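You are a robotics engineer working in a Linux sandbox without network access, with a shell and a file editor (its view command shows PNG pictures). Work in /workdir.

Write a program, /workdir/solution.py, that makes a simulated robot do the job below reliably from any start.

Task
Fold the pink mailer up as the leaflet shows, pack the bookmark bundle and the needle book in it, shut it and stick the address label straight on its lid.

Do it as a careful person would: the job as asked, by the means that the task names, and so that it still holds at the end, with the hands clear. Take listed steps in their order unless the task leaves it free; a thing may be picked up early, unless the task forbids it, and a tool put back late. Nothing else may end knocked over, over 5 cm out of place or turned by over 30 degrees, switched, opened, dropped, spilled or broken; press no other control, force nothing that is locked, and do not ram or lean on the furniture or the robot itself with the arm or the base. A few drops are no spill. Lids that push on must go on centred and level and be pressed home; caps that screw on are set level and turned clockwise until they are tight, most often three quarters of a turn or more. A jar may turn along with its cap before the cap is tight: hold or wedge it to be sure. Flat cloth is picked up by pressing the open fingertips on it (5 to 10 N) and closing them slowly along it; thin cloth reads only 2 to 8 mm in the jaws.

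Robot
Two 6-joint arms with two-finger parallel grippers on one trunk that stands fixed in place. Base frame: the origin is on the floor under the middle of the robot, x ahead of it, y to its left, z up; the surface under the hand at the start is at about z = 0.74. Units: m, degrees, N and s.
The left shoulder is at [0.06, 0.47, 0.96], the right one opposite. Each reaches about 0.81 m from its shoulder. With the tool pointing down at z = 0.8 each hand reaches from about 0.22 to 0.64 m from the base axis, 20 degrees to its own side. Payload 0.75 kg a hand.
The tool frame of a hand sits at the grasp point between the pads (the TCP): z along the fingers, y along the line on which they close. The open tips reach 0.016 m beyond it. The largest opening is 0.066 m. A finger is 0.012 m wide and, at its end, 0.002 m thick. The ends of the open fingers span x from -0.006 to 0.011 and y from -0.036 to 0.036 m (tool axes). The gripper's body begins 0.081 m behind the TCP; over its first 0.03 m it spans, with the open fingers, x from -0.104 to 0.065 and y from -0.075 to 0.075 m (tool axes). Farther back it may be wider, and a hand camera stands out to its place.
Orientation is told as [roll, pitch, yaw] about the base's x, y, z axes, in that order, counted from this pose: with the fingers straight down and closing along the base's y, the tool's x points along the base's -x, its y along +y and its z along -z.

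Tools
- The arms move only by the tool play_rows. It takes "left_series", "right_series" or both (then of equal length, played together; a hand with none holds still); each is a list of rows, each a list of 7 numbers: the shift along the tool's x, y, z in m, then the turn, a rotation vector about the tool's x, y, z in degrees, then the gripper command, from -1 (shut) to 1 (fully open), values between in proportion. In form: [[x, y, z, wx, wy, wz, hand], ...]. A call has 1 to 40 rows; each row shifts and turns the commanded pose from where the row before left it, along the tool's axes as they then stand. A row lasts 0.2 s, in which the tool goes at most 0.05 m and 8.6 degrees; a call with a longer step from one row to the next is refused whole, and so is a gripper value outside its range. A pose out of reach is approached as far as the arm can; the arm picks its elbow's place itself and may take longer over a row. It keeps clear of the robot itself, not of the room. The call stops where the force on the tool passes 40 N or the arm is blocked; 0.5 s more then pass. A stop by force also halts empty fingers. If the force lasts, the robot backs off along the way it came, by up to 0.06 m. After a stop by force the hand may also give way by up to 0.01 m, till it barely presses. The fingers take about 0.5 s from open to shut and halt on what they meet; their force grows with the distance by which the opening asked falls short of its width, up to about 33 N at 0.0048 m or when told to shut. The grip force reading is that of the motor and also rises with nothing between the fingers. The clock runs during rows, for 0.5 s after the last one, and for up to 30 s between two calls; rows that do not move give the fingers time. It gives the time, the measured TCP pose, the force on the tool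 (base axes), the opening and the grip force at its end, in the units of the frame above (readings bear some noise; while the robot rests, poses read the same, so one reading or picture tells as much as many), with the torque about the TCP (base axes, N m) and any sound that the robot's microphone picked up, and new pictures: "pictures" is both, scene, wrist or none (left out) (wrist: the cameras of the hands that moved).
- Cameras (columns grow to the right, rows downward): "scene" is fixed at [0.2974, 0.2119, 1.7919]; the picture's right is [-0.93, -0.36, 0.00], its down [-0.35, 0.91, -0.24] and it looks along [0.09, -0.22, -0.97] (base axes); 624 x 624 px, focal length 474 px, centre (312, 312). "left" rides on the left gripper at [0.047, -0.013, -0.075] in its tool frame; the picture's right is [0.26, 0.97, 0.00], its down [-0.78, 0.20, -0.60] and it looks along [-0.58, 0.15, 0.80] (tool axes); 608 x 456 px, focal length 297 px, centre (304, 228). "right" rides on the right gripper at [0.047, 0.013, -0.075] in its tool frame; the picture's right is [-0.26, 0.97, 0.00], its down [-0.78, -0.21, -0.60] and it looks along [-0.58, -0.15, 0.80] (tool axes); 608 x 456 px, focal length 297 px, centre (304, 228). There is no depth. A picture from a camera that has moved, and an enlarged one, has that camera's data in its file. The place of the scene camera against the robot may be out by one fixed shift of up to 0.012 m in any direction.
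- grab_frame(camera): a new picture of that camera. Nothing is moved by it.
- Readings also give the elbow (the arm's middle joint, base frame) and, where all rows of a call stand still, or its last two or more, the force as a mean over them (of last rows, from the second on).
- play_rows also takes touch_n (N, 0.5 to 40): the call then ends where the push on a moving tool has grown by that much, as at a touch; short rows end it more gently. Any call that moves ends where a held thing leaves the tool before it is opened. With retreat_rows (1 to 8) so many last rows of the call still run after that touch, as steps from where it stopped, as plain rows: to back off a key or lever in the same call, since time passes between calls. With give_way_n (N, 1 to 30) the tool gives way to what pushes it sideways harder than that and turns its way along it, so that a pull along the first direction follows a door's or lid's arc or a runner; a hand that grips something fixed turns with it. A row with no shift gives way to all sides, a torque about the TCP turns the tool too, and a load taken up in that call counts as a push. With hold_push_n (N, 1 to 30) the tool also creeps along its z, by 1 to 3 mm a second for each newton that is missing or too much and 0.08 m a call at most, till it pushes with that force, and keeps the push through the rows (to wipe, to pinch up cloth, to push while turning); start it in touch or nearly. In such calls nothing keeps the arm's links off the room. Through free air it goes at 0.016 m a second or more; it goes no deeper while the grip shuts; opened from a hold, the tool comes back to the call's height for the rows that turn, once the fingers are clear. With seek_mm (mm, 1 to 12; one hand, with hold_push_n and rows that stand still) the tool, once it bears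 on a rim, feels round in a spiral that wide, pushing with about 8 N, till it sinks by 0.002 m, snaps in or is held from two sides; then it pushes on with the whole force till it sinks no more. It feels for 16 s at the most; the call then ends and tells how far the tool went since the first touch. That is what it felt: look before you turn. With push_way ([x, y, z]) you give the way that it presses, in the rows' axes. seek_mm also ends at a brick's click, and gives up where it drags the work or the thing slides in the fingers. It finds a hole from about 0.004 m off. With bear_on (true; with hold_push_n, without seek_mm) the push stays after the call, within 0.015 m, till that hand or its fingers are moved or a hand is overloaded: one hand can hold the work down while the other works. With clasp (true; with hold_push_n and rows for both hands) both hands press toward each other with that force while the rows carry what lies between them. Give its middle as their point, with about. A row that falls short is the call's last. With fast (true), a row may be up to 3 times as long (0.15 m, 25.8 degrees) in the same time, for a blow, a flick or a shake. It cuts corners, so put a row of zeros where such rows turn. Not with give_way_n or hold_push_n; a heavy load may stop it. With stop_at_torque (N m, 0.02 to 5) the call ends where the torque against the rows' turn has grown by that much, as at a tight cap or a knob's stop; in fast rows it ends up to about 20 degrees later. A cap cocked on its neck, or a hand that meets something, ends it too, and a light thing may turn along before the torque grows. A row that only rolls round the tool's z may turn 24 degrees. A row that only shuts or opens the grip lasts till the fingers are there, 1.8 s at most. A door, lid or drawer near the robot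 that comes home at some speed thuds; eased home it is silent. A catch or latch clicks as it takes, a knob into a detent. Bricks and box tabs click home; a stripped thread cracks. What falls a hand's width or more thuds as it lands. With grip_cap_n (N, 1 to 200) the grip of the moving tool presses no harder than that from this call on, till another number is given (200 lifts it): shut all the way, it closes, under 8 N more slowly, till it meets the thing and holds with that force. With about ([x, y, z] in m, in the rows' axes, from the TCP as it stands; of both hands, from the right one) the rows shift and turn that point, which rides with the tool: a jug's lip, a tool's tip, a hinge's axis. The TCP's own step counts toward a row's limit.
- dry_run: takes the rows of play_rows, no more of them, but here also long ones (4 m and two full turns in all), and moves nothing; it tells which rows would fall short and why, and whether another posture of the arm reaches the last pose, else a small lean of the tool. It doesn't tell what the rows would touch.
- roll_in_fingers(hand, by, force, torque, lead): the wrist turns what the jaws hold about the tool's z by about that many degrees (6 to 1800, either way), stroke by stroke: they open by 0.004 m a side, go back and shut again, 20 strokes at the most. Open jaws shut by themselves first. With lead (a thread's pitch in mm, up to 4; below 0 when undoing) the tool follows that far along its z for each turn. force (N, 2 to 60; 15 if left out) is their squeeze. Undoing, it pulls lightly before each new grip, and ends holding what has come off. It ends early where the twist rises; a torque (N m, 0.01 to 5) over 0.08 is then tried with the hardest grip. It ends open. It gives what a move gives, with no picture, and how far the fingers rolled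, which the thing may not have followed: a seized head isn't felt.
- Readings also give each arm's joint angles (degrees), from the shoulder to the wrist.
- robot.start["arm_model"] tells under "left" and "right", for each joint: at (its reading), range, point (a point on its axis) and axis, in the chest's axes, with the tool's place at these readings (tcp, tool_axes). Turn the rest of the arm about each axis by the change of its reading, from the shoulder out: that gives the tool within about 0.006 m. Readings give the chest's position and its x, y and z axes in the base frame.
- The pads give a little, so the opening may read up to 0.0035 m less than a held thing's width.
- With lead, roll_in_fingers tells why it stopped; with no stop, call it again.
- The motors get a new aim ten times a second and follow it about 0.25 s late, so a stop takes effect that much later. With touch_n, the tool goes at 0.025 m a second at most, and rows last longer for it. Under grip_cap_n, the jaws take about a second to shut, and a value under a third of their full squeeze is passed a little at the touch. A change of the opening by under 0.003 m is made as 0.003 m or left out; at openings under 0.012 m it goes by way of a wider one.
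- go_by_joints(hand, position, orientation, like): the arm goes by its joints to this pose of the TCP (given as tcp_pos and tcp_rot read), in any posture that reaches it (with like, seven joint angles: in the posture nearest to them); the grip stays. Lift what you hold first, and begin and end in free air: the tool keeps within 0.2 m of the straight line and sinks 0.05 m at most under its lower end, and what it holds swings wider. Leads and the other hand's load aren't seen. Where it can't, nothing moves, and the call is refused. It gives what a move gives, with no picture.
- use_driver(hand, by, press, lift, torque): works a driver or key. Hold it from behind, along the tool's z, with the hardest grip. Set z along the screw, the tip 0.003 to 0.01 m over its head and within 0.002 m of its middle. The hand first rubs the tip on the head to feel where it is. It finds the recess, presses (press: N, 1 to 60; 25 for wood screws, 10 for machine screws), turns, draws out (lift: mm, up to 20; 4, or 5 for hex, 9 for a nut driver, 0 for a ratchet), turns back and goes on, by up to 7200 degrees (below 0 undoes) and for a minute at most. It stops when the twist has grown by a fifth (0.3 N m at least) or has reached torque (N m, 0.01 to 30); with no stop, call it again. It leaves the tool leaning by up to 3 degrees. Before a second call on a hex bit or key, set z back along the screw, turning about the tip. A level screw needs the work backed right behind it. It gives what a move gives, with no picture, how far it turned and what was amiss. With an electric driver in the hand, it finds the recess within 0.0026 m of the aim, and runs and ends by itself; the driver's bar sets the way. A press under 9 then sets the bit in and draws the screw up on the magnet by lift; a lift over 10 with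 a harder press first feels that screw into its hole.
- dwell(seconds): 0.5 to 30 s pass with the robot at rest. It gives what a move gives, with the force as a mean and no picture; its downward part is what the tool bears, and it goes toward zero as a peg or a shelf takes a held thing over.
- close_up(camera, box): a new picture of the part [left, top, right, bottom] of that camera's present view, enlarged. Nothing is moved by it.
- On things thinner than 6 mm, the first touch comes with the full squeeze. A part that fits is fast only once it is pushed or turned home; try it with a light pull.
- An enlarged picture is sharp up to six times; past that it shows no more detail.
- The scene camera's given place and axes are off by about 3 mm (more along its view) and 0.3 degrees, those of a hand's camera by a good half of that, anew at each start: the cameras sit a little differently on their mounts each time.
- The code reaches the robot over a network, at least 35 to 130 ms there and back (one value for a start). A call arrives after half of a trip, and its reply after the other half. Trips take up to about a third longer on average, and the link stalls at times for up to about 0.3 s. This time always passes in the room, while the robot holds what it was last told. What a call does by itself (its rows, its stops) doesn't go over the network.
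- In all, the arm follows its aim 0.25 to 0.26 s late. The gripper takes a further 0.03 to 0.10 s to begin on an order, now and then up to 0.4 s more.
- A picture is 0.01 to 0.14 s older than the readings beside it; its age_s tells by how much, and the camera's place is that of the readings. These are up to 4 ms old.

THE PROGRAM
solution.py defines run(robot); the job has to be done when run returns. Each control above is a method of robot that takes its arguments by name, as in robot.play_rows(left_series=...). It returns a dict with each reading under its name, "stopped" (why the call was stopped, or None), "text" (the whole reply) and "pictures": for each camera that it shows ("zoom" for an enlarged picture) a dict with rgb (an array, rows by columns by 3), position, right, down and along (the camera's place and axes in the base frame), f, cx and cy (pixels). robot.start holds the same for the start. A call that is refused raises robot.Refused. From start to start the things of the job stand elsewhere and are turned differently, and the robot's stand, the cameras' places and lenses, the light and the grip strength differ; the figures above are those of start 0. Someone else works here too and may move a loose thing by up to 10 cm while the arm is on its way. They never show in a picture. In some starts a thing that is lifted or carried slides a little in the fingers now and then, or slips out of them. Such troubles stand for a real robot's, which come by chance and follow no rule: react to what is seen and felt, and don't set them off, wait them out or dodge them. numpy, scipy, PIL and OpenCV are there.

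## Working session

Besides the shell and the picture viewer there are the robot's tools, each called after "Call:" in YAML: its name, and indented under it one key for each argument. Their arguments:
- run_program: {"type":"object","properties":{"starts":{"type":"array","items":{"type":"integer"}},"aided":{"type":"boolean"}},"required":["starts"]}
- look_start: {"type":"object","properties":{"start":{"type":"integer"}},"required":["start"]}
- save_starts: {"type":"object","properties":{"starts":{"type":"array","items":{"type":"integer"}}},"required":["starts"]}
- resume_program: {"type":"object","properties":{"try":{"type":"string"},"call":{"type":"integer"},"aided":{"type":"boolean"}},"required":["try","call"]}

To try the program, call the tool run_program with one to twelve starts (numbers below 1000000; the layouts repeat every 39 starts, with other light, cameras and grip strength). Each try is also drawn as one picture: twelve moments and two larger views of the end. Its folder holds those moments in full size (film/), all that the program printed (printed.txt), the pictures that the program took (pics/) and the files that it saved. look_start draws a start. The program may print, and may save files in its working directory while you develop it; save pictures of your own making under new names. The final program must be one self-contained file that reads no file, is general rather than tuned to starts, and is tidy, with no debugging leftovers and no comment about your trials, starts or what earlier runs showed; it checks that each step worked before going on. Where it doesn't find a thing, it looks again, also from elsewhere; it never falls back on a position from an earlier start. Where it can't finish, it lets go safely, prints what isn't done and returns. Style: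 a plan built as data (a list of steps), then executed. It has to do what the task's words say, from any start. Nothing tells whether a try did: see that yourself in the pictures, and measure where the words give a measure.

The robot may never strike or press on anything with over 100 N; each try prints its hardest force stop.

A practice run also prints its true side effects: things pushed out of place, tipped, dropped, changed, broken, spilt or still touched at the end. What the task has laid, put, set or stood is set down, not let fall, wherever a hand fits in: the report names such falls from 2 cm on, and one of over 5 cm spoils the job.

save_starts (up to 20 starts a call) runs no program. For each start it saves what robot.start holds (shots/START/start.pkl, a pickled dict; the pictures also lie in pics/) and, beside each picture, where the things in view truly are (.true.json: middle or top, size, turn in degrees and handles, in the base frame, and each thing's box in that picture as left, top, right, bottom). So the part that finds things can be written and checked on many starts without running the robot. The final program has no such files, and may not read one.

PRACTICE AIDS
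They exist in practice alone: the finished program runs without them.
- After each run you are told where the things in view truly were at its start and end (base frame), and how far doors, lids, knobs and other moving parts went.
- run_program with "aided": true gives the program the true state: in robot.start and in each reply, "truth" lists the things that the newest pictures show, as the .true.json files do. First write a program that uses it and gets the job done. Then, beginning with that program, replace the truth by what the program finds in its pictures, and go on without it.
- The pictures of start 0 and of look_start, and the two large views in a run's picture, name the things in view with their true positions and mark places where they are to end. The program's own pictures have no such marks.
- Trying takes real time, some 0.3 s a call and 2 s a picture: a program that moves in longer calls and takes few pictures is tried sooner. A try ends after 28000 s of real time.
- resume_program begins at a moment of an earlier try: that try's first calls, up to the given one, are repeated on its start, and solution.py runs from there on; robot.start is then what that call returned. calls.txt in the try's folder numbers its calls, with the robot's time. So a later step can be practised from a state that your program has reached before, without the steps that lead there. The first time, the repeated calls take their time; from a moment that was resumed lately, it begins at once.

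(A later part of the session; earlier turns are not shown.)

Call:
resume_program:
  try: "099_start79"
  call: 760
  aided: true

```text
start 79: the program ran to its end; ended at 1163 s after 45 calls; force stops 0; side effects: none; picture: runs/101_start79/film.png
truly, at the start (base frame, m): pink mailer middle [0.324, 0.001, 0.741], turned -99.0 degrees; bookmark bundle middle [0.444, 0.355, 0.753], turned 40.0 degrees; pink mailer inside top [0.328, 0.001, 0.743], turned -99.0 degrees; needle book middle [0.508, 0.272, 0.753], turned 34.0 degrees; address label middle [0.363, -0.39, 0.815], turned -95.0 degrees; pink mailer left inner wall middle [0.352, 0.185, 0.741], turned to -0.0 degrees (shut 90.0, open 0.0); pink mailer left wall top middle [0.347, 0.153, 0.741], turned to -0.0 degrees (shut 90.0, open 0.0); pink mailer left outer wall middle [0.342, 0.121, 0.741], turned to -0.0 degrees (shut 90.0, open 0.0); pink mailer left back ear middle [0.419, 0.098, 0.741], turned to 0.0 degrees (shut 90.0, open 0.0); pink mailer left front ear middle [0.262, 0.122, 0.741], turned to -0.0 degrees (shut 90.0, open 0.0); white order tray middle [0.478, 0.312, 0.746], turned 38.0 degrees; pink mailer right outer wall middle [0.306, -0.118, 0.741], turned to -0.0 degrees (shut 90.0, open 0.0); pink mailer right back ear middle [0.386, -0.119, 0.741], turned to 0.0 degrees (shut 90.0, open 0.0); pink mailer left lid wing middle [0.498, 0.077, 0.741], turned to 0.0 degrees (shut 90.0, open 0.0); pink mailer back wall middle [0.404, -0.011, 0.741], turned to -0.0 degrees (shut 90.0, open 0.0); pink mailer right wall top middle [0.301, -0.15, 0.741], turned to -0.0 degrees (shut 90.0, open 0.0)
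truly, at the end (base frame, m): pink mailer middle [0.354, 0.025, 0.742], turned -79.0 degrees; address label middle [0.363, -0.39, 0.815], turned -95.0 degrees; pink mailer left wall top middle [0.337, 0.111, 0.8], turned to 93.7 degrees (shut 90.0, open 0.0); pink mailer left lid wing middle [0.335, 0.102, 0.796], turned to 91.6 degrees (shut 90.0, open 0.0); pink mailer left outer wall middle [0.336, 0.114, 0.771], turned to 89.5 degrees (shut 90.0, open 0.0); pink mailer left inner wall middle [0.338, 0.107, 0.771], turned to 85.6 degrees (shut 90.0, open 0.0); pink mailer left front ear middle [0.308, 0.105, 0.77], turned to 89.4 degrees (shut 90.0, open 0.0); pink mailer lid middle [0.357, 0.026, 0.816], turned to 70.9 degrees (shut 90.0, open 0.0); pink mailer tuck flap middle [0.308, 0.016, 0.806], turned to 101.9 degrees (shut 90.0, open 0.0); label feeder middle [0.41, -0.395, 0.777], turned -95.0 degrees; pink mailer back wall middle [0.404, 0.035, 0.771], turned to 90.8 degrees (shut 90.0, open 0.0); pink mailer front wall middle [0.303, 0.015, 0.771], turned to 88.2 degrees (shut 90.0, open 0.0); pink mailer right wall top middle [0.371, -0.061, 0.8], turned to 95.1 degrees (shut 90.0, open 0.0); pink mailer right lid wing middle [0.378, -0.073, 0.821], turned to -13.1 degrees (shut 90.0, open 0.0); pink mailer right inner wall middle [0.371, -0.057, 0.771], turned to 84.2 degrees (shut 90.0, open 0.0); pink mailer right outer wall middle [0.372, -0.064, 0.771], turned to 89.5 degrees (shut 90.0, open 0.0)
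truly, parts that move: pink mailer left inner wall turns from 90 (shut) to 0 (open) degrees: -0 at the start, -0 to 85.6 on the way, 85.6 at the end; pink mailer left wall top turns from 90 (shut) to 0 (open) degrees: -0 at the start, -0 to 93.7 on the way, 93.7 at the end; pink mailer left outer wall turns from 90 (shut) to 0 (open) degrees: -0 at the start, -0 to 89.6 on the way, 89.5 at the end; pink mailer left back ear turns from 90 (shut) to 0 (open) degrees: 0 at the start, 0 to 0 on the way, 0 at the end; pink mailer left front ear turns from 90 (shut) to 0 (open) degrees: -0 at the start, -0 to 89.4 on the way, 89.4 at the end; pink mailer right outer wall turns from 90 (shut) to 0 (open) degrees: -0 at the start, -0 to 89.6 on the way, 89.5 at the end; pink mailer right back ear turns from 90 (shut) to 0 (open) degrees: 0 at the start, 0 to 0 on the way, 0 at the end; pink mailer left lid wing turns from 90 (shut) to 0 (open) degrees: 0 at the start, 0 to 91.6 on the way, 91.6 at the end
FAILED 19 shut the lid
calls 805 sim 1163 real 47
```

```bash
cd /workdir; cat runs/101_start79/log.txt | cut -c1-170 | grep -v " home \| lid ("; cd tmp; python3 see.py 101.79 330 1 999 -f
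```

```text
760 1110 == 19 shut the lid
763 1110 look (-0.1,-0.4,-0.1) err(4.3,3.8,0.7) 938/16 lid=-35/-34(e-35,s1) tuck=70/999(e69,s1) LW=91/92(e91,s1) RW=10/999(e165,s1)
768 1120 look (0.0,0.1,0.1) err(4.4,3.8,0.7) 1222/13 lid=-34/-34(e-35,s1) tuck=69/70(e70,s1)
778 1132 look (-0.5,-1.5,0.1) err(5.2,4.1,0.9) 591/3
784 1138 look (-0.9,-2.3,0.3) err(4.7,3.7,0.2) 738/2
794 1150 look (-3.2,-18.1,1.1) err(5.0,3.3,1.3) 747/22 lid=70/71(e91,s1) tuck=104/102(e89,s1) RW=-12/-13(e1,s2)
794 1150 peer left 24
800 1153 look (0.1,0.4,-0.4) err(5.1,3.7,0.9) 1149/9 lid=71/71(e70,s1) LW=91/92(e91,s15) RW=-15/-13(e-12,s1)
800 1153 look (0.1,0.4,-0.4) err(5.1,3.7,0.9) 1149/9 lid=71/71(e70,s1) LW=91/92(e91,s15) RW=-15/-13(e-12,s1)
800 1153 unsure 1149 9
800 1153 peer right 24
805 1163 look (0.0,0.1,0.0)  1561/11 lid=71/999(e70,s1) LW=91/999(e91,s15) RW=-14/999(e-12,s1)
805 1163 look (0.0,0.1,0.0)  1561/11 lid=71/999(e70,s1) LW=91/999(e91,s15) RW=-14/999(e-12,s1)
805 1163 NOT DONE shut the lid
805 1163 == end
0805_look.pkl 1561 11
```

View /workdir/tmp/sheet.png

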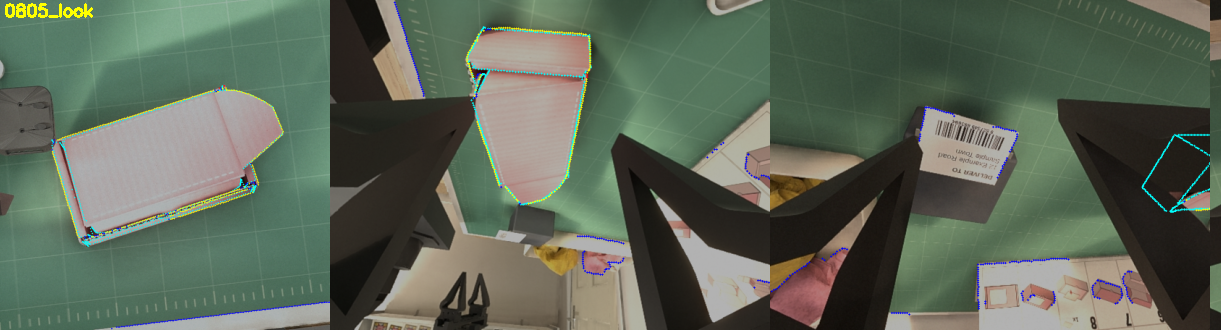

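```bash
cd /workdir && ls && wc -l src/* && cat src/h_pack.py
```

```text
build.py
dev
final.py
fk.sh
last.sh
mk.sh
pics
runs
shots
solution.py
src
start0
tmp
tr.sh
   91 src/a_geom.py
  145 src/b_arms.py
   35 src/c_mailer.py
  105 src/d_room.py
  184 src/e_vision.py
   99 src/ee_find.py
  101 src/f_hold.py
  240 src/g_fold.py
  158 src/h_pack.py
   36 src/i_plan.py
 1194 total
## Packing and shutting
Load=namedtuple('Load','name grip origin')  # grip: the pose of the fingertips in the thing's frame
def item_grip(tilt): return shift(0,0,-12)@Ry(tilt)@hand((0,0,0),-EZ,EY,EX)
def way_in(M,name,grip,turn):
    """The way of a hand that brings a thing over the left wall and down into the mailer."""
    floor=ITEMS[name].floor; spots=[(-165,-43,99),(-40,-38,95),(0,-14,91),(0,-3,floor+46),(0,2,floor+21)]
    return [M@shift(*spot)@Rx(6)@Rz(turn)@grip for spot in spots]
def set_out(rig):
    """Leaves the mailer where it can be packed, shut and labelled, with both hands off it."""
    M=np.eye(4); work=[('left',way_in(M,'needle book',item_grip(0),180)[1:]),('left',shut_poses(M,rig.folds)[::3])]
    lay=lay_way(M,corner_grip(0,1)); make_room(rig,[*work,('right',[*lay,moved(lay[-1],M,0,-35,-6)])],'right')
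    for h in HANDS: park(rig,h)
def is_set_out(rig):
    look(rig,'lid'); return not any(arm.holds for arm in rig.arm.values())
def pack(rig,name):
    """Takes a thing by its long sides and sets it down in the mailer."""
    h='left'; arm=rig.arm[h]; size=ITEMS[name].size; opening=min(66,size[1]+16); park(rig,h); look(rig,'lid'); item=find_item(rig,name)
    card=cKDTree(at(rig.mailer,card_points(rig.folds)))
    def rate(option):
        grip=item_grip(option[0]); T=item@Rz(option[1])@grip
        return min(ease(rig,h,[up(T,95),T],card,'tray')[0],ease(rig,h,way_in(rig.mailer,name,grip,option[2]))[0])
    _,(tilt,turn,turn_in)=first_good([(tilt,turn,turn_in) for tilt in(0,12,-12,24,-24) for turn in(0,180) for turn_in in(180,0)],rate)
    grip=item_grip(tilt); item=item@Rz(turn); travel(rig,h,up(item@grip,60),ease(rig,h,[up(item@grip,95),item@grip])[1],opening,[up(item@grip,35)]); rig.settle(h)
    item=look_again(rig,h,name,item); T=item@grip; rig.move(h,up(T,20),free=True); rig.move(h,T,speed=30)
    if arm.lag()[2]<-5: raise Trouble(f'a finger came down on something beside the {name}')
    pinch(rig,h,size[1]-1,name,slack=3.5,wait=1,grip_cap_n=25); arm.carries=Load(name,grip,item)
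    rig.move(h,up(T,95),speed=80); check_grip(rig,h); look(rig,'lid'); way=way_in(rig.mailer,name,grip,turn_in)
    rig.move(h,Swing(arm.solve(way[0],bend=ease(rig,h,way)[1])),free=True); check_grip(rig,h); look(rig)
    way=way_in(rig.mailer,name,grip_now(rig,h),turn_in); rig.move(h,*way[1:3],speed=80,free=True); check_grip(rig,h); rig.move(h,*way[3:],speed=40)
    if arm.lag()[2]<-13: raise Trouble(f'the {name} does not go down into the mailer')
    arm.carries=None; unpinch(rig,h,size[1]+5,*[moved(way[4],rig.mailer,*d) for d in((0,-4,20),(0,-22,80-ITEMS[name].floor))],speed=40)
def grip_now(rig,h):
    """The grip on a carried thing, which may have slid along the fingers."""
    arm=rig.arm[h]; load=arm.carries; expected=arm.tip()@inv(load.grip); now,seen=search_thing([view_from(rig,h)],load.name,expected,24,0); slid=(inv(expected)@now)[0,3]; dev('in hand',round(seen,2),round(slid,1))
    return shift(-slid*(seen>.35),0,0)@load.grip
def is_packed(rig,name):
    size,floor=ITEMS[name]; plane=rig.mailer@shift(0,0,floor+size[2]); T,seen=search_thing(take_views(rig,around(plane,110),['left']),name,plane,56,90)
    corners=at(inv(rig.mailer)@T,CORNERS*size/2); dev('packed',round(seen,2),np.abs(corners[:,:2]).max(0).round())
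    return seen>.5 and np.all(np.abs(corners[:,:2])<(92,60))
def check_grip(rig,h):
    arm=rig.arm[h]
    if abs(arm.opening-arm.held_width)>4:
        name=arm.carries.name; arm.carries=None; unpinch(rig,h,66); raise Trouble(f'the {name} slipped out of the fingers')
def put_back(rig,h):
    """Sets a carried thing down where it was taken."""
    arm=rig.arm[h]; load=arm.carries; T=load.origin@load.grip; here=arm.goal()
    rig.move(h,up(here,max(0,TABLE+95-here[2,3]))); travel(rig,h,up(T,95),then=[up(T,30)]); rig.move(h,up(T,2),speed=30)
    arm.carries=None; unpinch(rig,h,66,up(T,70))
def on_lid(lid,tuck,name,d):
    """The point on the outside of the lid or its tuck flap that lies d beyond the crease between them."""
    return at(folded(name,{'back':90,'lid':lid,'tuck':tuck}),(2,209.9+d,0))
def lid_touch(M,point,slope,offset):
    R=Rx(slope)[:3,:3]; return posed(M,-1,point+5.8*sind(25)*R[:,2],R@lean(25,0),R@EY,-EX,offset)
def straddle(M,lid,tuck,slope=None,width=58):
    """One fingertip lies on the tuck flap; the other one on the lid, unless a slope of the hand is given."""
    point=on_lid(lid,tuck,'tuck',38); span=on_lid(lid,tuck,'lid',-34)-point
    if slope is None: slope,width=atan2d(span[2],span[1]),np.linalg.norm(span)
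    return To(lid_touch(M,point,slope,-width/2),width,(0,0,-np.interp(lid,[0,50,70],[5,8,12])))
SHUT_KEYS=[(-15,88,0),(0,90,-6),(12,90,-12),(25,91),(35,95),(45,102),(52,109),(57,113),(63,113),(69,112)]
PUSH_HOME=[(74,50,30,14),(80,56,18,17),(86,58,8,19),(91,58,3,18)]  # the lid's angle, the opening, the slope, the push
def shut_keys(folds):
    """The keys that are still to go from where the lid and its tuck flap stand."""
    lid,tuck=folds['lid'],folds['tuck']; slope=[np.interp(lid,[-15,12],[0,-12])]*int(lid<18)
    return [(lid,tuck,*slope),(lid+3,tuck+12,*slope)]+[key for key in SHUT_KEYS if key[0]>lid+6]
def shut_poses(M,folds):
    poses=[straddle(M,*key).pose for key in shut_keys(folds)]; return [moved(poses[0],M,0,12,22),*poses]
def wings_out(rig): return [h for h in HANDS if rig.folds[LETTER[h]+'wing']<55]
def shut(rig):
    """Draws the lid down by its tuck flap, steers the flap behind the front wall and pushes the lid home."""
    h='left'; arm=rig.arm[h]
    park(rig,'right'); look(rig,'lid','tuck','L wing','R wing')
    if wings_out(rig) and rig.folds['lid']<20:
        fold_wing(rig,wings_out(rig)[0]); set_out(rig); raise Trouble('a wing of the lid stood out')
    approach(rig,h,shut_poses(rig.mailer,rig.folds),58,'lid','tuck')
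    rig.move(h,*shut_poses(rig.mailer,rig.folds)[:2],free=True)
    for key in shut_keys(rig.folds)[1:]:
        rig.folds.update(lid=key[0],tuck=key[1]); rig.move(h,straddle(rig.mailer,*key),speed=30,turn=20); dev('lid',key[:2],angles=('lid','tuck'),force=h,when=key[0] in(0,35,57,69))
        if key[0] in(35,57): look(rig,slack=2)
    for lid,width,slope,push in PUSH_HOME:
        rig.folds.update(lid=lid,tuck=180-lid); T=lid_touch(rig.mailer,on_lid(lid,0,'lid',-31),slope,width/2)
        rig.move(h,To(T,width,-push*(rig.mailer@Rx(lid/2-45))[:3,2]),speed=25,wait=1); dev('home',lid,angles=('lid','tuck'),force=h)
        if arm.lag()[2]<-10: break
    rig.move(h,Push(0),up(arm.goal(),70))
def is_shut(rig):
    """A lid that stands ajar shows only from the side."""
    look(rig,slack=10); peer(rig,'left',up(rig.mailer,60),260,(50,35)); look(rig,'lid','L wing','R wing',otherwise={'lid':70,'tuck':103})
    return rig.folds['lid']>86 and not wings_out(rig)
## The label
LABEL_SPOT=shift(20,2,60)  # where the leaflet shows it
HINGE=-11.5  # the line about which the label's free edge bends up
DROOP=7  # by how much the label hangs lower than the fingers point
CREEP=shift(0,4,0)@Rz(-2)  # how the label shifts as it lies down
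def corner_grip(swing,flip):
    """The pads lie on the faces of the label's right front corner."""
    R=Rz(swing)[:3,:3]; return hand((30,-22,0),R@EY,EZ,flip*R@EX)
def tilted(pitch,y=HINGE): return shift(0,y,0)@Rx(-pitch)@shift(0,-y,0)
def peel_way(label,grip,pitch):
    """The lower pad, sloping by pitch, rises under the free edge and bends it up against the upper pad."""
    def under(bend,width,z=0): return To(label@shift(0,23.5*(cosd(pitch)-cosd(bend)),23.5*(sind(bend)-sind(pitch))+z)@tilted(pitch)@shift(0,0,width/2)@grip,width)
    start=under(0,50,-7)
    return [To(back(start.pose,30),50),start]+[under(share*pitch,width) for share,width in((0,50),(.25,40),(.5,28),(.75,16),(1,6),(1,0))]
def lay_way(M,grip,pitch=40):
    """The label comes down on its far edge, and then lies down flat up to the corner that is held."""
    return [M@LABEL_SPOT@inv(CREEP)@shift(0,0,z)@tilted(pitch,y)@grip for z,y in((45,35),(20,35),(0,35),(0,HINGE))]
def peel_label(rig):
    h='right'; arm=rig.arm[h]
    if arm.carries: return
    stand_clear(rig); look(rig); label=find_label(rig)
    def poses(grip,pitch): way=peel_way(label,grip,pitch); return [way[0].pose,way[1].pose,way[-1].pose,up(way[-1].pose,85),*lay_way(rig.mailer,grip)]
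    def rate(option): return ease(rig,h,poses(corner_grip(*option[:2]),option[2]),touch='feeder')[0]
    rating,(swing,flip,pitch)=first_good([(swing,flip,pitch) for pitch in(50,55,45,60,40,65,35,70) for swing in(0,-20,20) for flip in(1,-1)],rate)
    dev('label plan',round(rating),swing,flip,pitch)
    grip=corner_grip(swing,flip); start=poses(grip,pitch)[0]; travel(rig,h,up(start,15),ease(rig,h,poses(grip,pitch),touch='feeder')[1],50,[start]); rig.settle(h)
    label=look_again(rig,h,'label',label,enough=.25); way=peel_way(label,grip,pitch); rig.move(h,*way[:2],speed=30,free=True); rig.move(h,*way[2:],Grip(0,4),speed=20)
    dev('label pinch',round(arm.opening,1)); arm.carries=Load('label',grip,label); rig.move(h,up(way[-1].pose,20),speed=30); rig.move(h,up(way[-1].pose,85))
def label_is_held(rig):
    """Brings the label over the lid, where the other hand sees how it lies in the fingers."""
    h='right'; arm=rig.arm[h]
    if not arm.carries: return False
    way=lay_way(rig.mailer,arm.carries.grip); travel(rig,h,way[0]); rig.settle(h); expected=arm.tip()@inv(arm.carries.grip)@tilted(DROOP)
    peer(rig,'left',expected); label,seen=search_thing(take_views(rig,around(expected,90),['left']),'label',expected,16,20); dev('label held',round(seen,2),diff(expected,label))
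    length,angle=apart(expected,label); label=between(expected,label,.5 if length<7 and angle<4 else 1)@tilted(-DROOP)
    if seen>.55: arm.carries=arm.carries._replace(grip=inv(label)@arm.tip())
    if seen<.3: arm.carries=None
    return arm.carries is not None
def lay_label(rig):
    h='right'; look(rig,slack=10); way=lay_way(rig.mailer,rig.arm[h].carries.grip); rig.move(h,*way[:2],free=True); rig.settle(h); look(rig)
    way=lay_way(rig.mailer,rig.arm[h].carries.grip); rig.move(h,way[1],free=True); rig.move(h,*way[2:],speed=20,wait=2)
def label_is_laid(rig):
    arm=rig.arm['right']; return apart(arm.tip(),lay_way(rig.mailer,arm.carries.grip)[-1])[0]<17
def dab(rig,points,force):
    """Presses the label down at these points with the left fingertips, and stays on the last one."""
    h='left'; other=rig.arm['right']; busy=cKDTree(arm_points(other.h,other.q+other.offset,12))
    def poses(leaning): return [stand(rig.mailer@LABEL_SPOT,-1,(x,y,0),*leaning) for x,y in points]
    def rate(leaning): return ease(rig,h,[up(poses(leaning)[0],40),*poses(leaning)],busy,width=0)[0]
    rating,leaning=first_good([(tilt,azimuth,roll) for roll in(90,-90,0) for tilt in(20,28,35,44,10) for azimuth in(15,35,0,-30)],rate); dev('dab',round(rating),leaning)
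    way=poses(leaning); let_go(rig,h); travel(rig,h,up(way[0],40),ease(rig,h,[up(way[0],40),*way])[1],0)
    for T in way[:-1]: rig.move(h,up(T,12),T,Push(force),Grip(0,2),Push(0),up(T,12),speed=50)
    rig.move(h,up(way[-1],12),way[-1],Push(force+3),speed=50); rig.arm[h].holds='label'
def leave_label(rig):
    """The glue clings to the lower finger, so the other hand sticks the label down while that one slides out."""
    h='right'; arm=rig.arm[h]
    if arm.carries:
        dab(rig,[(-30,23),(0,23),(30,23),(-30,0),(8,7)],9); T=lay_way(rig.mailer,arm.carries.grip)[-1]; T=T@shift(0,6*np.sign(T[2,1]),0)
        rig.move(h,To(T,12),Grip(12,2),speed=20); arm.carries=None
        for d in(6,12,20,35): rig.move(h,moved(T,rig.mailer,0,-d,0),speed=20,wait=2)
        rig.move(h,up(arm.goal(),40))
    park(rig,h); let_go(rig,'left')
def label_is_on(rig):
    peer(rig,'left',rig.mailer@LABEL_SPOT,260); look(rig,slack=10); spot=rig.mailer@LABEL_SPOT
    label,seen=search_thing(take_views(rig,around(spot,90),['left']),'label',spot,32,30); dev('label on',round(seen,2),diff(spot,label))
    return seen>.5 and np.all(np.abs(at(inv(rig.mailer)@label,CORNERS*(45,35,0))[:,:2])<(88,54))
def rub_label(rig):
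    """Presses the label down all over, from its middle outward."""
    dab(rig,[(0,0),(-30,0),(-30,23),(0,23),(30,23),(30,0),(30,-23),(0,-23),(-30,-23)],9); let_go(rig,'left')
def stand_clear(rig):
    for h in HANDS: park(rig,h)
def is_clear(rig): return all(np.linalg.norm(arm.tip()[:3,3]-rig.mailer[:3,3])>200 for arm in rig.arm.values())
```

```bash
cd /workdir && cat src/ee_find.py src/i_plan.py
```

```text
## Finding things
Item=namedtuple('Item','size floor')
ITEMS={'bookmark bundle':Item((132,46,16),3),'needle book':Item((76,52,16),19)}
TRAY_FLOOR=TABLE+5
FEEDER_TOP=TABLE+75.3
WORK_AREA=on_table(350,30,-90)
def peer(rig,h,frame,distance=230,tilts=(20,35,5)):
    """A view from above of the place at frame, for which this free hand is taken there."""
    other=rig.arm[OTHER[h]]; busy=cKDTree(np.vstack([arm_points(other.h,other.q+other.offset,other.opening),at(rig.mailer,card_points(rig.folds))])); above=shift(*frame[:3,3])@Rz(-90)
    poses=[stand(above,SIDE[h],(0,0,0),tilt,azimuth,roll)@shift(0,0,-distance)@Ry(30)@shift(-45,0,91) for tilt in tilts for azimuth in(0,-60,60,-120) for roll in(0,90,-90,180)]
    rating,T=first_good(poses,lambda T:ease(rig,h,[T],busy)[0],24); dev('peer',h,round(rating))
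    if rating<5: raise Trouble(f'the {h} hand has no room to look from')
    let_go(rig,h); travel(rig,h,T,ease(rig,h,[T])[1],66); rig.settle(h)
    return view_from(rig,h)
def is_sure(fit,names):
    doubt=dict(zip(['tilt','x','y','yaw',*NAMED[1:]],np.sqrt(np.diag(fit.covariance))))
    return is_clean(fit) and max(doubt['x'],doubt['y'],2*doubt['yaw'],*[doubt[name]/2.5 for name in names])<2
def look(rig,*names,slack=1,otherwise=None):
    """Sees how the mailer lies and how the named creases stand. It is trouble if it is far from where it should be.

    otherwise gives the angles that the creases would have if the last move had failed.
    """
    expected=rig.mailer; pivot=sum(90*SIDE[h] for h in HANDS if rig.arm[h].holds=='wall'); guesses=[rig.folds]+([{**rig.folds,**otherwise}] if otherwise else [])
    def see(M):
        fits=[see_mailer(views,M,folds,names,slack,pivot) for folds in guesses]; return max(fits,key=lambda fit:worth(fit)+6*(fit is fits[0]))
    hands=[h for h in HANDS if not rig.arm[h].carries]; views=take_views(rig,at(expected,card_points(rig.folds)),hands); fit=see(expected)
    for h in HANDS:
        if not is_sure(fit,names) and is_parked(rig,h):
            dev('unsure',round(fit.explained),round(fit.stray)); views.append(peer(rig,h,fit.mailer,320)); park(rig,h); fit=see(fit.mailer)
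    if fit.explained<60: raise Trouble('the mailer is not to be seen')
    doubts=zip(NAMED[1:],np.sqrt(np.diag(fit.covariance))[4:]); loose=loose_creases(rig.folds); rig.mailer=on_table(*fit.mailer[:2,3],yaw_of(fit.mailer))
    rig.folds.update({name:fit.folds[name] for name,doubt in doubts if name in names or doubt<2 and name in loose})
    for h,view,camera in zip(hands,views[1:],fit.cameras[1:]):
        if is_clean(fit) and not rig.arm[h].force.any(): rig.arm[h].correct(camera@inv(view.T))
    length,angle=apart(expected,rig.mailer)
    if length>15*slack or angle>8*slack: raise Trouble('the mailer has moved')
def find(rig,name,h,plane,extent,turn=90):
    """Searches a plane for a thing, from where the cameras are and then from above several places."""
    views=take_views(rig,around(plane,extent),[h])
    for place in(None,*around(plane,extent/3)):
        if place is not None: views=[*views[:2],peer(rig,h,shift(*place),330)]
        T,seen=search_thing(views,name,plane,extent,turn); dev('find',name,round(seen,2))
        if seen>.45: return T
    raise Trouble(f'the {name} is not to be seen')
Sighting=namedtuple('Sighting','q mounted camera weight')
SURVEY_POSES=[((130,20,120),10,0,0),((110,-30,110),35,25,10),((120,60,130),25,10,70),((140,0,100),20,20,-35)]
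def sight_blank(rig):
    """For each hand, where the flat blank shows its camera to be in several postures."""
    M=rig.mailer; middle=on_table(np.clip(M[0,3],320,380),M[1,3],-90); sightings={h:[] for h in HANDS}
    for point,roll,pitch,yaw in SURVEY_POSES:
        poses={h:pose(at(middle,np.multiply(point,(sg,1,1))),(Rx(sg*roll)@Ry(pitch)@Rz(sg*yaw))[:3,:3]@DOWN) for h,sg in SIDE.items()}
        rig.play({h:arm.plan([Grip(66,1),Swing(arm.solve(poses[h],bend=1))],60,25) for h,arm in rig.arm.items()},wait=3,free=True)
        for h,arm in rig.arm.items():
            view=view_from(rig,h); fit=fit_camera(view,M,rig.folds,(12,4),30); dev('sight',h,round(fit.explained),round(fit.stray))
            weight=np.linalg.cholesky(np.linalg.inv(fit.covariance[-6:,-6:]+np.diag(np.repeat([.5,.09],3))**2)).T
            if is_clean(fit) and fit.explained>250: sightings[h].append(Sighting(arm.q,inv(fk(h,arm.q+arm.offset))@view.T@inv(arm.mount),fit.cameras[0],weight))
    if min(map(len,sightings.values()))<3: raise Trouble('a hand did not get enough views of the blank')
    return sightings
def fit_camera(view,M,folds,doubt,start):
    view.doubt=np.repeat(doubt,3); return fit_mailer([view],M,folds,np.full(len(NAMED)+2,.01),start)
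def calibrate(rig,sightings):
    """Finds how far the joints' readings and the cameras' mounts are off, together with the true place of the blank."""
    doubt=np.r_[np.tile([.4,.4,.5,1,1,4,1.5,1.5,1.5,.17,.17,.17],2),12,12,2]; seen_at=rig.mailer
    def blank(x): return seen_at@shift(*x[24:26],0)@Rz(x[26])
    def misses(x):
        for h,own in zip(HANDS,x[:24].reshape(2,12)):
            for q,mounted,camera,weight in sightings[h]:
                T=seen_at@inv(blank(x))@fk(h,q+own[:6])@mounted@twist(own[6:]); yield from weight@np.r_[T[:3,3]-camera[:3,3],rotvec(T[:3,:3]@camera[:3,:3].T)]
    best=least_squares(lambda x:np.r_[list(misses(x)),x/doubt],np.zeros(27),x_scale=doubt); dev('calibrated',round(best.cost),best.x[[5,17,24,25,26]].round(1))
    if best.cost>150: raise Trouble('the views of the blank do not agree')
    for arm,own in zip(rig.arm.values(),best.x[:24].reshape(2,12)): arm.offset=arm.usual_offset=own[:6]; arm.mount=twist(own[6:])
    rig.mailer=blank(best.x)
def find_blank(rig,views):
    fit=fit_mailer(views,search_mailer(views,WORK_AREA,rig.folds,240,56),rig.folds,[20,20,10]+[.01]*(len(NAMED)-1),20); dev('blank',round(fit.explained),round(fit.stray))
    if fit.explained>300: return fit.mailer
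def survey(rig):
    """Finds the blank, calibrates the arms and the cameras by it, and finds the feeder and the tray."""
    scenes=take_views(rig,around(WORK_AREA,300),()); stand_clear(rig); scenes+=take_views(rig,around(WORK_AREA,300),()); blank=find_blank(rig,scenes)
    if blank is None: blank=find_blank(rig,[peer(rig,'left',WORK_AREA,380)]); park(rig,'left')
    if blank is None: raise Trouble('the blank is not to be seen')
    rig.mailer=blank; calibrate(rig,sight_blank(rig)); stand_clear(rig)
    rig.scene_pose=max((fit_camera(view,rig.mailer,rig.folds,(8,.4),25) for view in scenes),key=worth).cameras[0]
    tray=find(rig,'tray','left',shift(400,360,TABLE+13),200); rig.things['tray']=(up(tray,-3),np.array([85,115,11])); find_label(rig)
    rig.far_end=max(575,at(rig.mailer,card_points(rig.folds))[:,0].max()+10)
def is_surveyed(rig):
    """The calibration holds only if the blank has stayed where it was."""
    before=rig.mailer; look(rig,slack=.5); return len(rig.things)==2 and apart(before,rig.mailer)[0]<4
def find_label(rig):
    label=find(rig,'feeder','right',shift(400,-330,FEEDER_TOP)@Rz(-90),220,70); rig.things['feeder']=(label@shift(0,36,-37),np.array([60,71,38]))
    return label
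def find_item(rig,name):
    """The pose of a thing's top, which is a little lower if it is not in the tray."""
    top=find(rig,name,'left',shift(400,300,TRAY_FLOOR+ITEMS[name].size[2]),280); in_tray=box_room(rig.things['tray'],top[None,:3,3])<5
    return top if in_tray else up(top,TABLE-TRAY_FLOOR)
def look_again(rig,h,name,T,enough=.35):
    """Where a thing is now that the hand is about to take."""
    now,seen=search_thing([view_from(rig,h)],name,T,32,20); length,angle=apart(T,now); dev('again',name,round(seen,2),round(length),round(angle))
    if seen<enough or length>25 or angle>15: raise Trouble(f'the {name} has moved')
    return now
## The job
Step=namedtuple('Step','name do check arguments',defaults=((),))
def side_steps(h):
    return [Step(f'fold the {h} front ear in',fold_ear,ear_is_in,(h,'front')),Step(f'fold the {h} back ear in',fold_ear,ear_is_in,(h,'back')),
            Step(f'raise the {h} side',raise_side,side_is_raised,(h,)),Step(f'roll the {h} side in and lock it',lock_side,side_is_locked,(h,))]
PLAN=[Step('find the things',survey,is_surveyed),Step('raise the back wall',raise_back,lambda rig:wall_is_raised(rig,'back')),Step('stand the back wall up',stand_back,lambda rig:wall_stands(rig,'back')),
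 Step('raise the front wall',raise_front,lambda rig:wall_is_raised(rig,'front')),Step('stand the front wall up',stand_front,lambda rig:wall_stands(rig,'front')),
 *side_steps('left'),*side_steps('right'),Step('bend the tuck flap',fold_tuck,tuck_is_bent),
 Step('fold the right wing in',fold_wing,wing_is_in,('right',)),Step('fold the left wing in',fold_wing,wing_is_in,('left',)),Step('set the mailer out for packing',set_out,is_set_out),
 Step('pack the bookmark bundle',pack,is_packed,('bookmark bundle',)),Step('pack the needle book',pack,is_packed,('needle book',)),Step('shut the lid',shut,is_shut),
 Step('peel the label off its feeder',peel_label,label_is_held),Step('lay the label on the lid',lay_label,label_is_laid),Step('let go of the label',leave_label,label_is_on),Step('rub the label down',rub_label,label_is_on),Step('take the hands away',stand_clear,is_clear)]
TRIES=6
def attempt(rig,action,*arguments):
    """What the action returns; if it runs into trouble, the hands draw back and that is None."""
    try: return action(rig,*arguments)
    except Trouble as trouble:
        print(f'Trouble: {trouble}.'); dev('TROUBLE',trouble); withdraw(rig)
def carry_out(rig,step):
    """Repeats a step till its check finds it done."""
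    for _ in range(TRIES):
        attempt(rig,step.do,*step.arguments)
        if attempt(rig,step.check,*step.arguments): return True
        dev('NOT DONE',step.name)
    return False
def give_up(rig):
    """Sets down what the hands hold and takes them away."""
    withdraw(rig)
    if rig.arm['right'].carries: attempt(rig,leave_label)
    attempt(rig,stand_clear)
def run(robot):
    rig=Rig(robot)
    for number,step in enumerate(PLAN):
        if not carry_out(rig,step):
            give_up(rig); print('Not done: '+'; '.join(later.name for later in PLAN[number:-1])+'.')
            return
        print(f'Done: {step.name}.')
```

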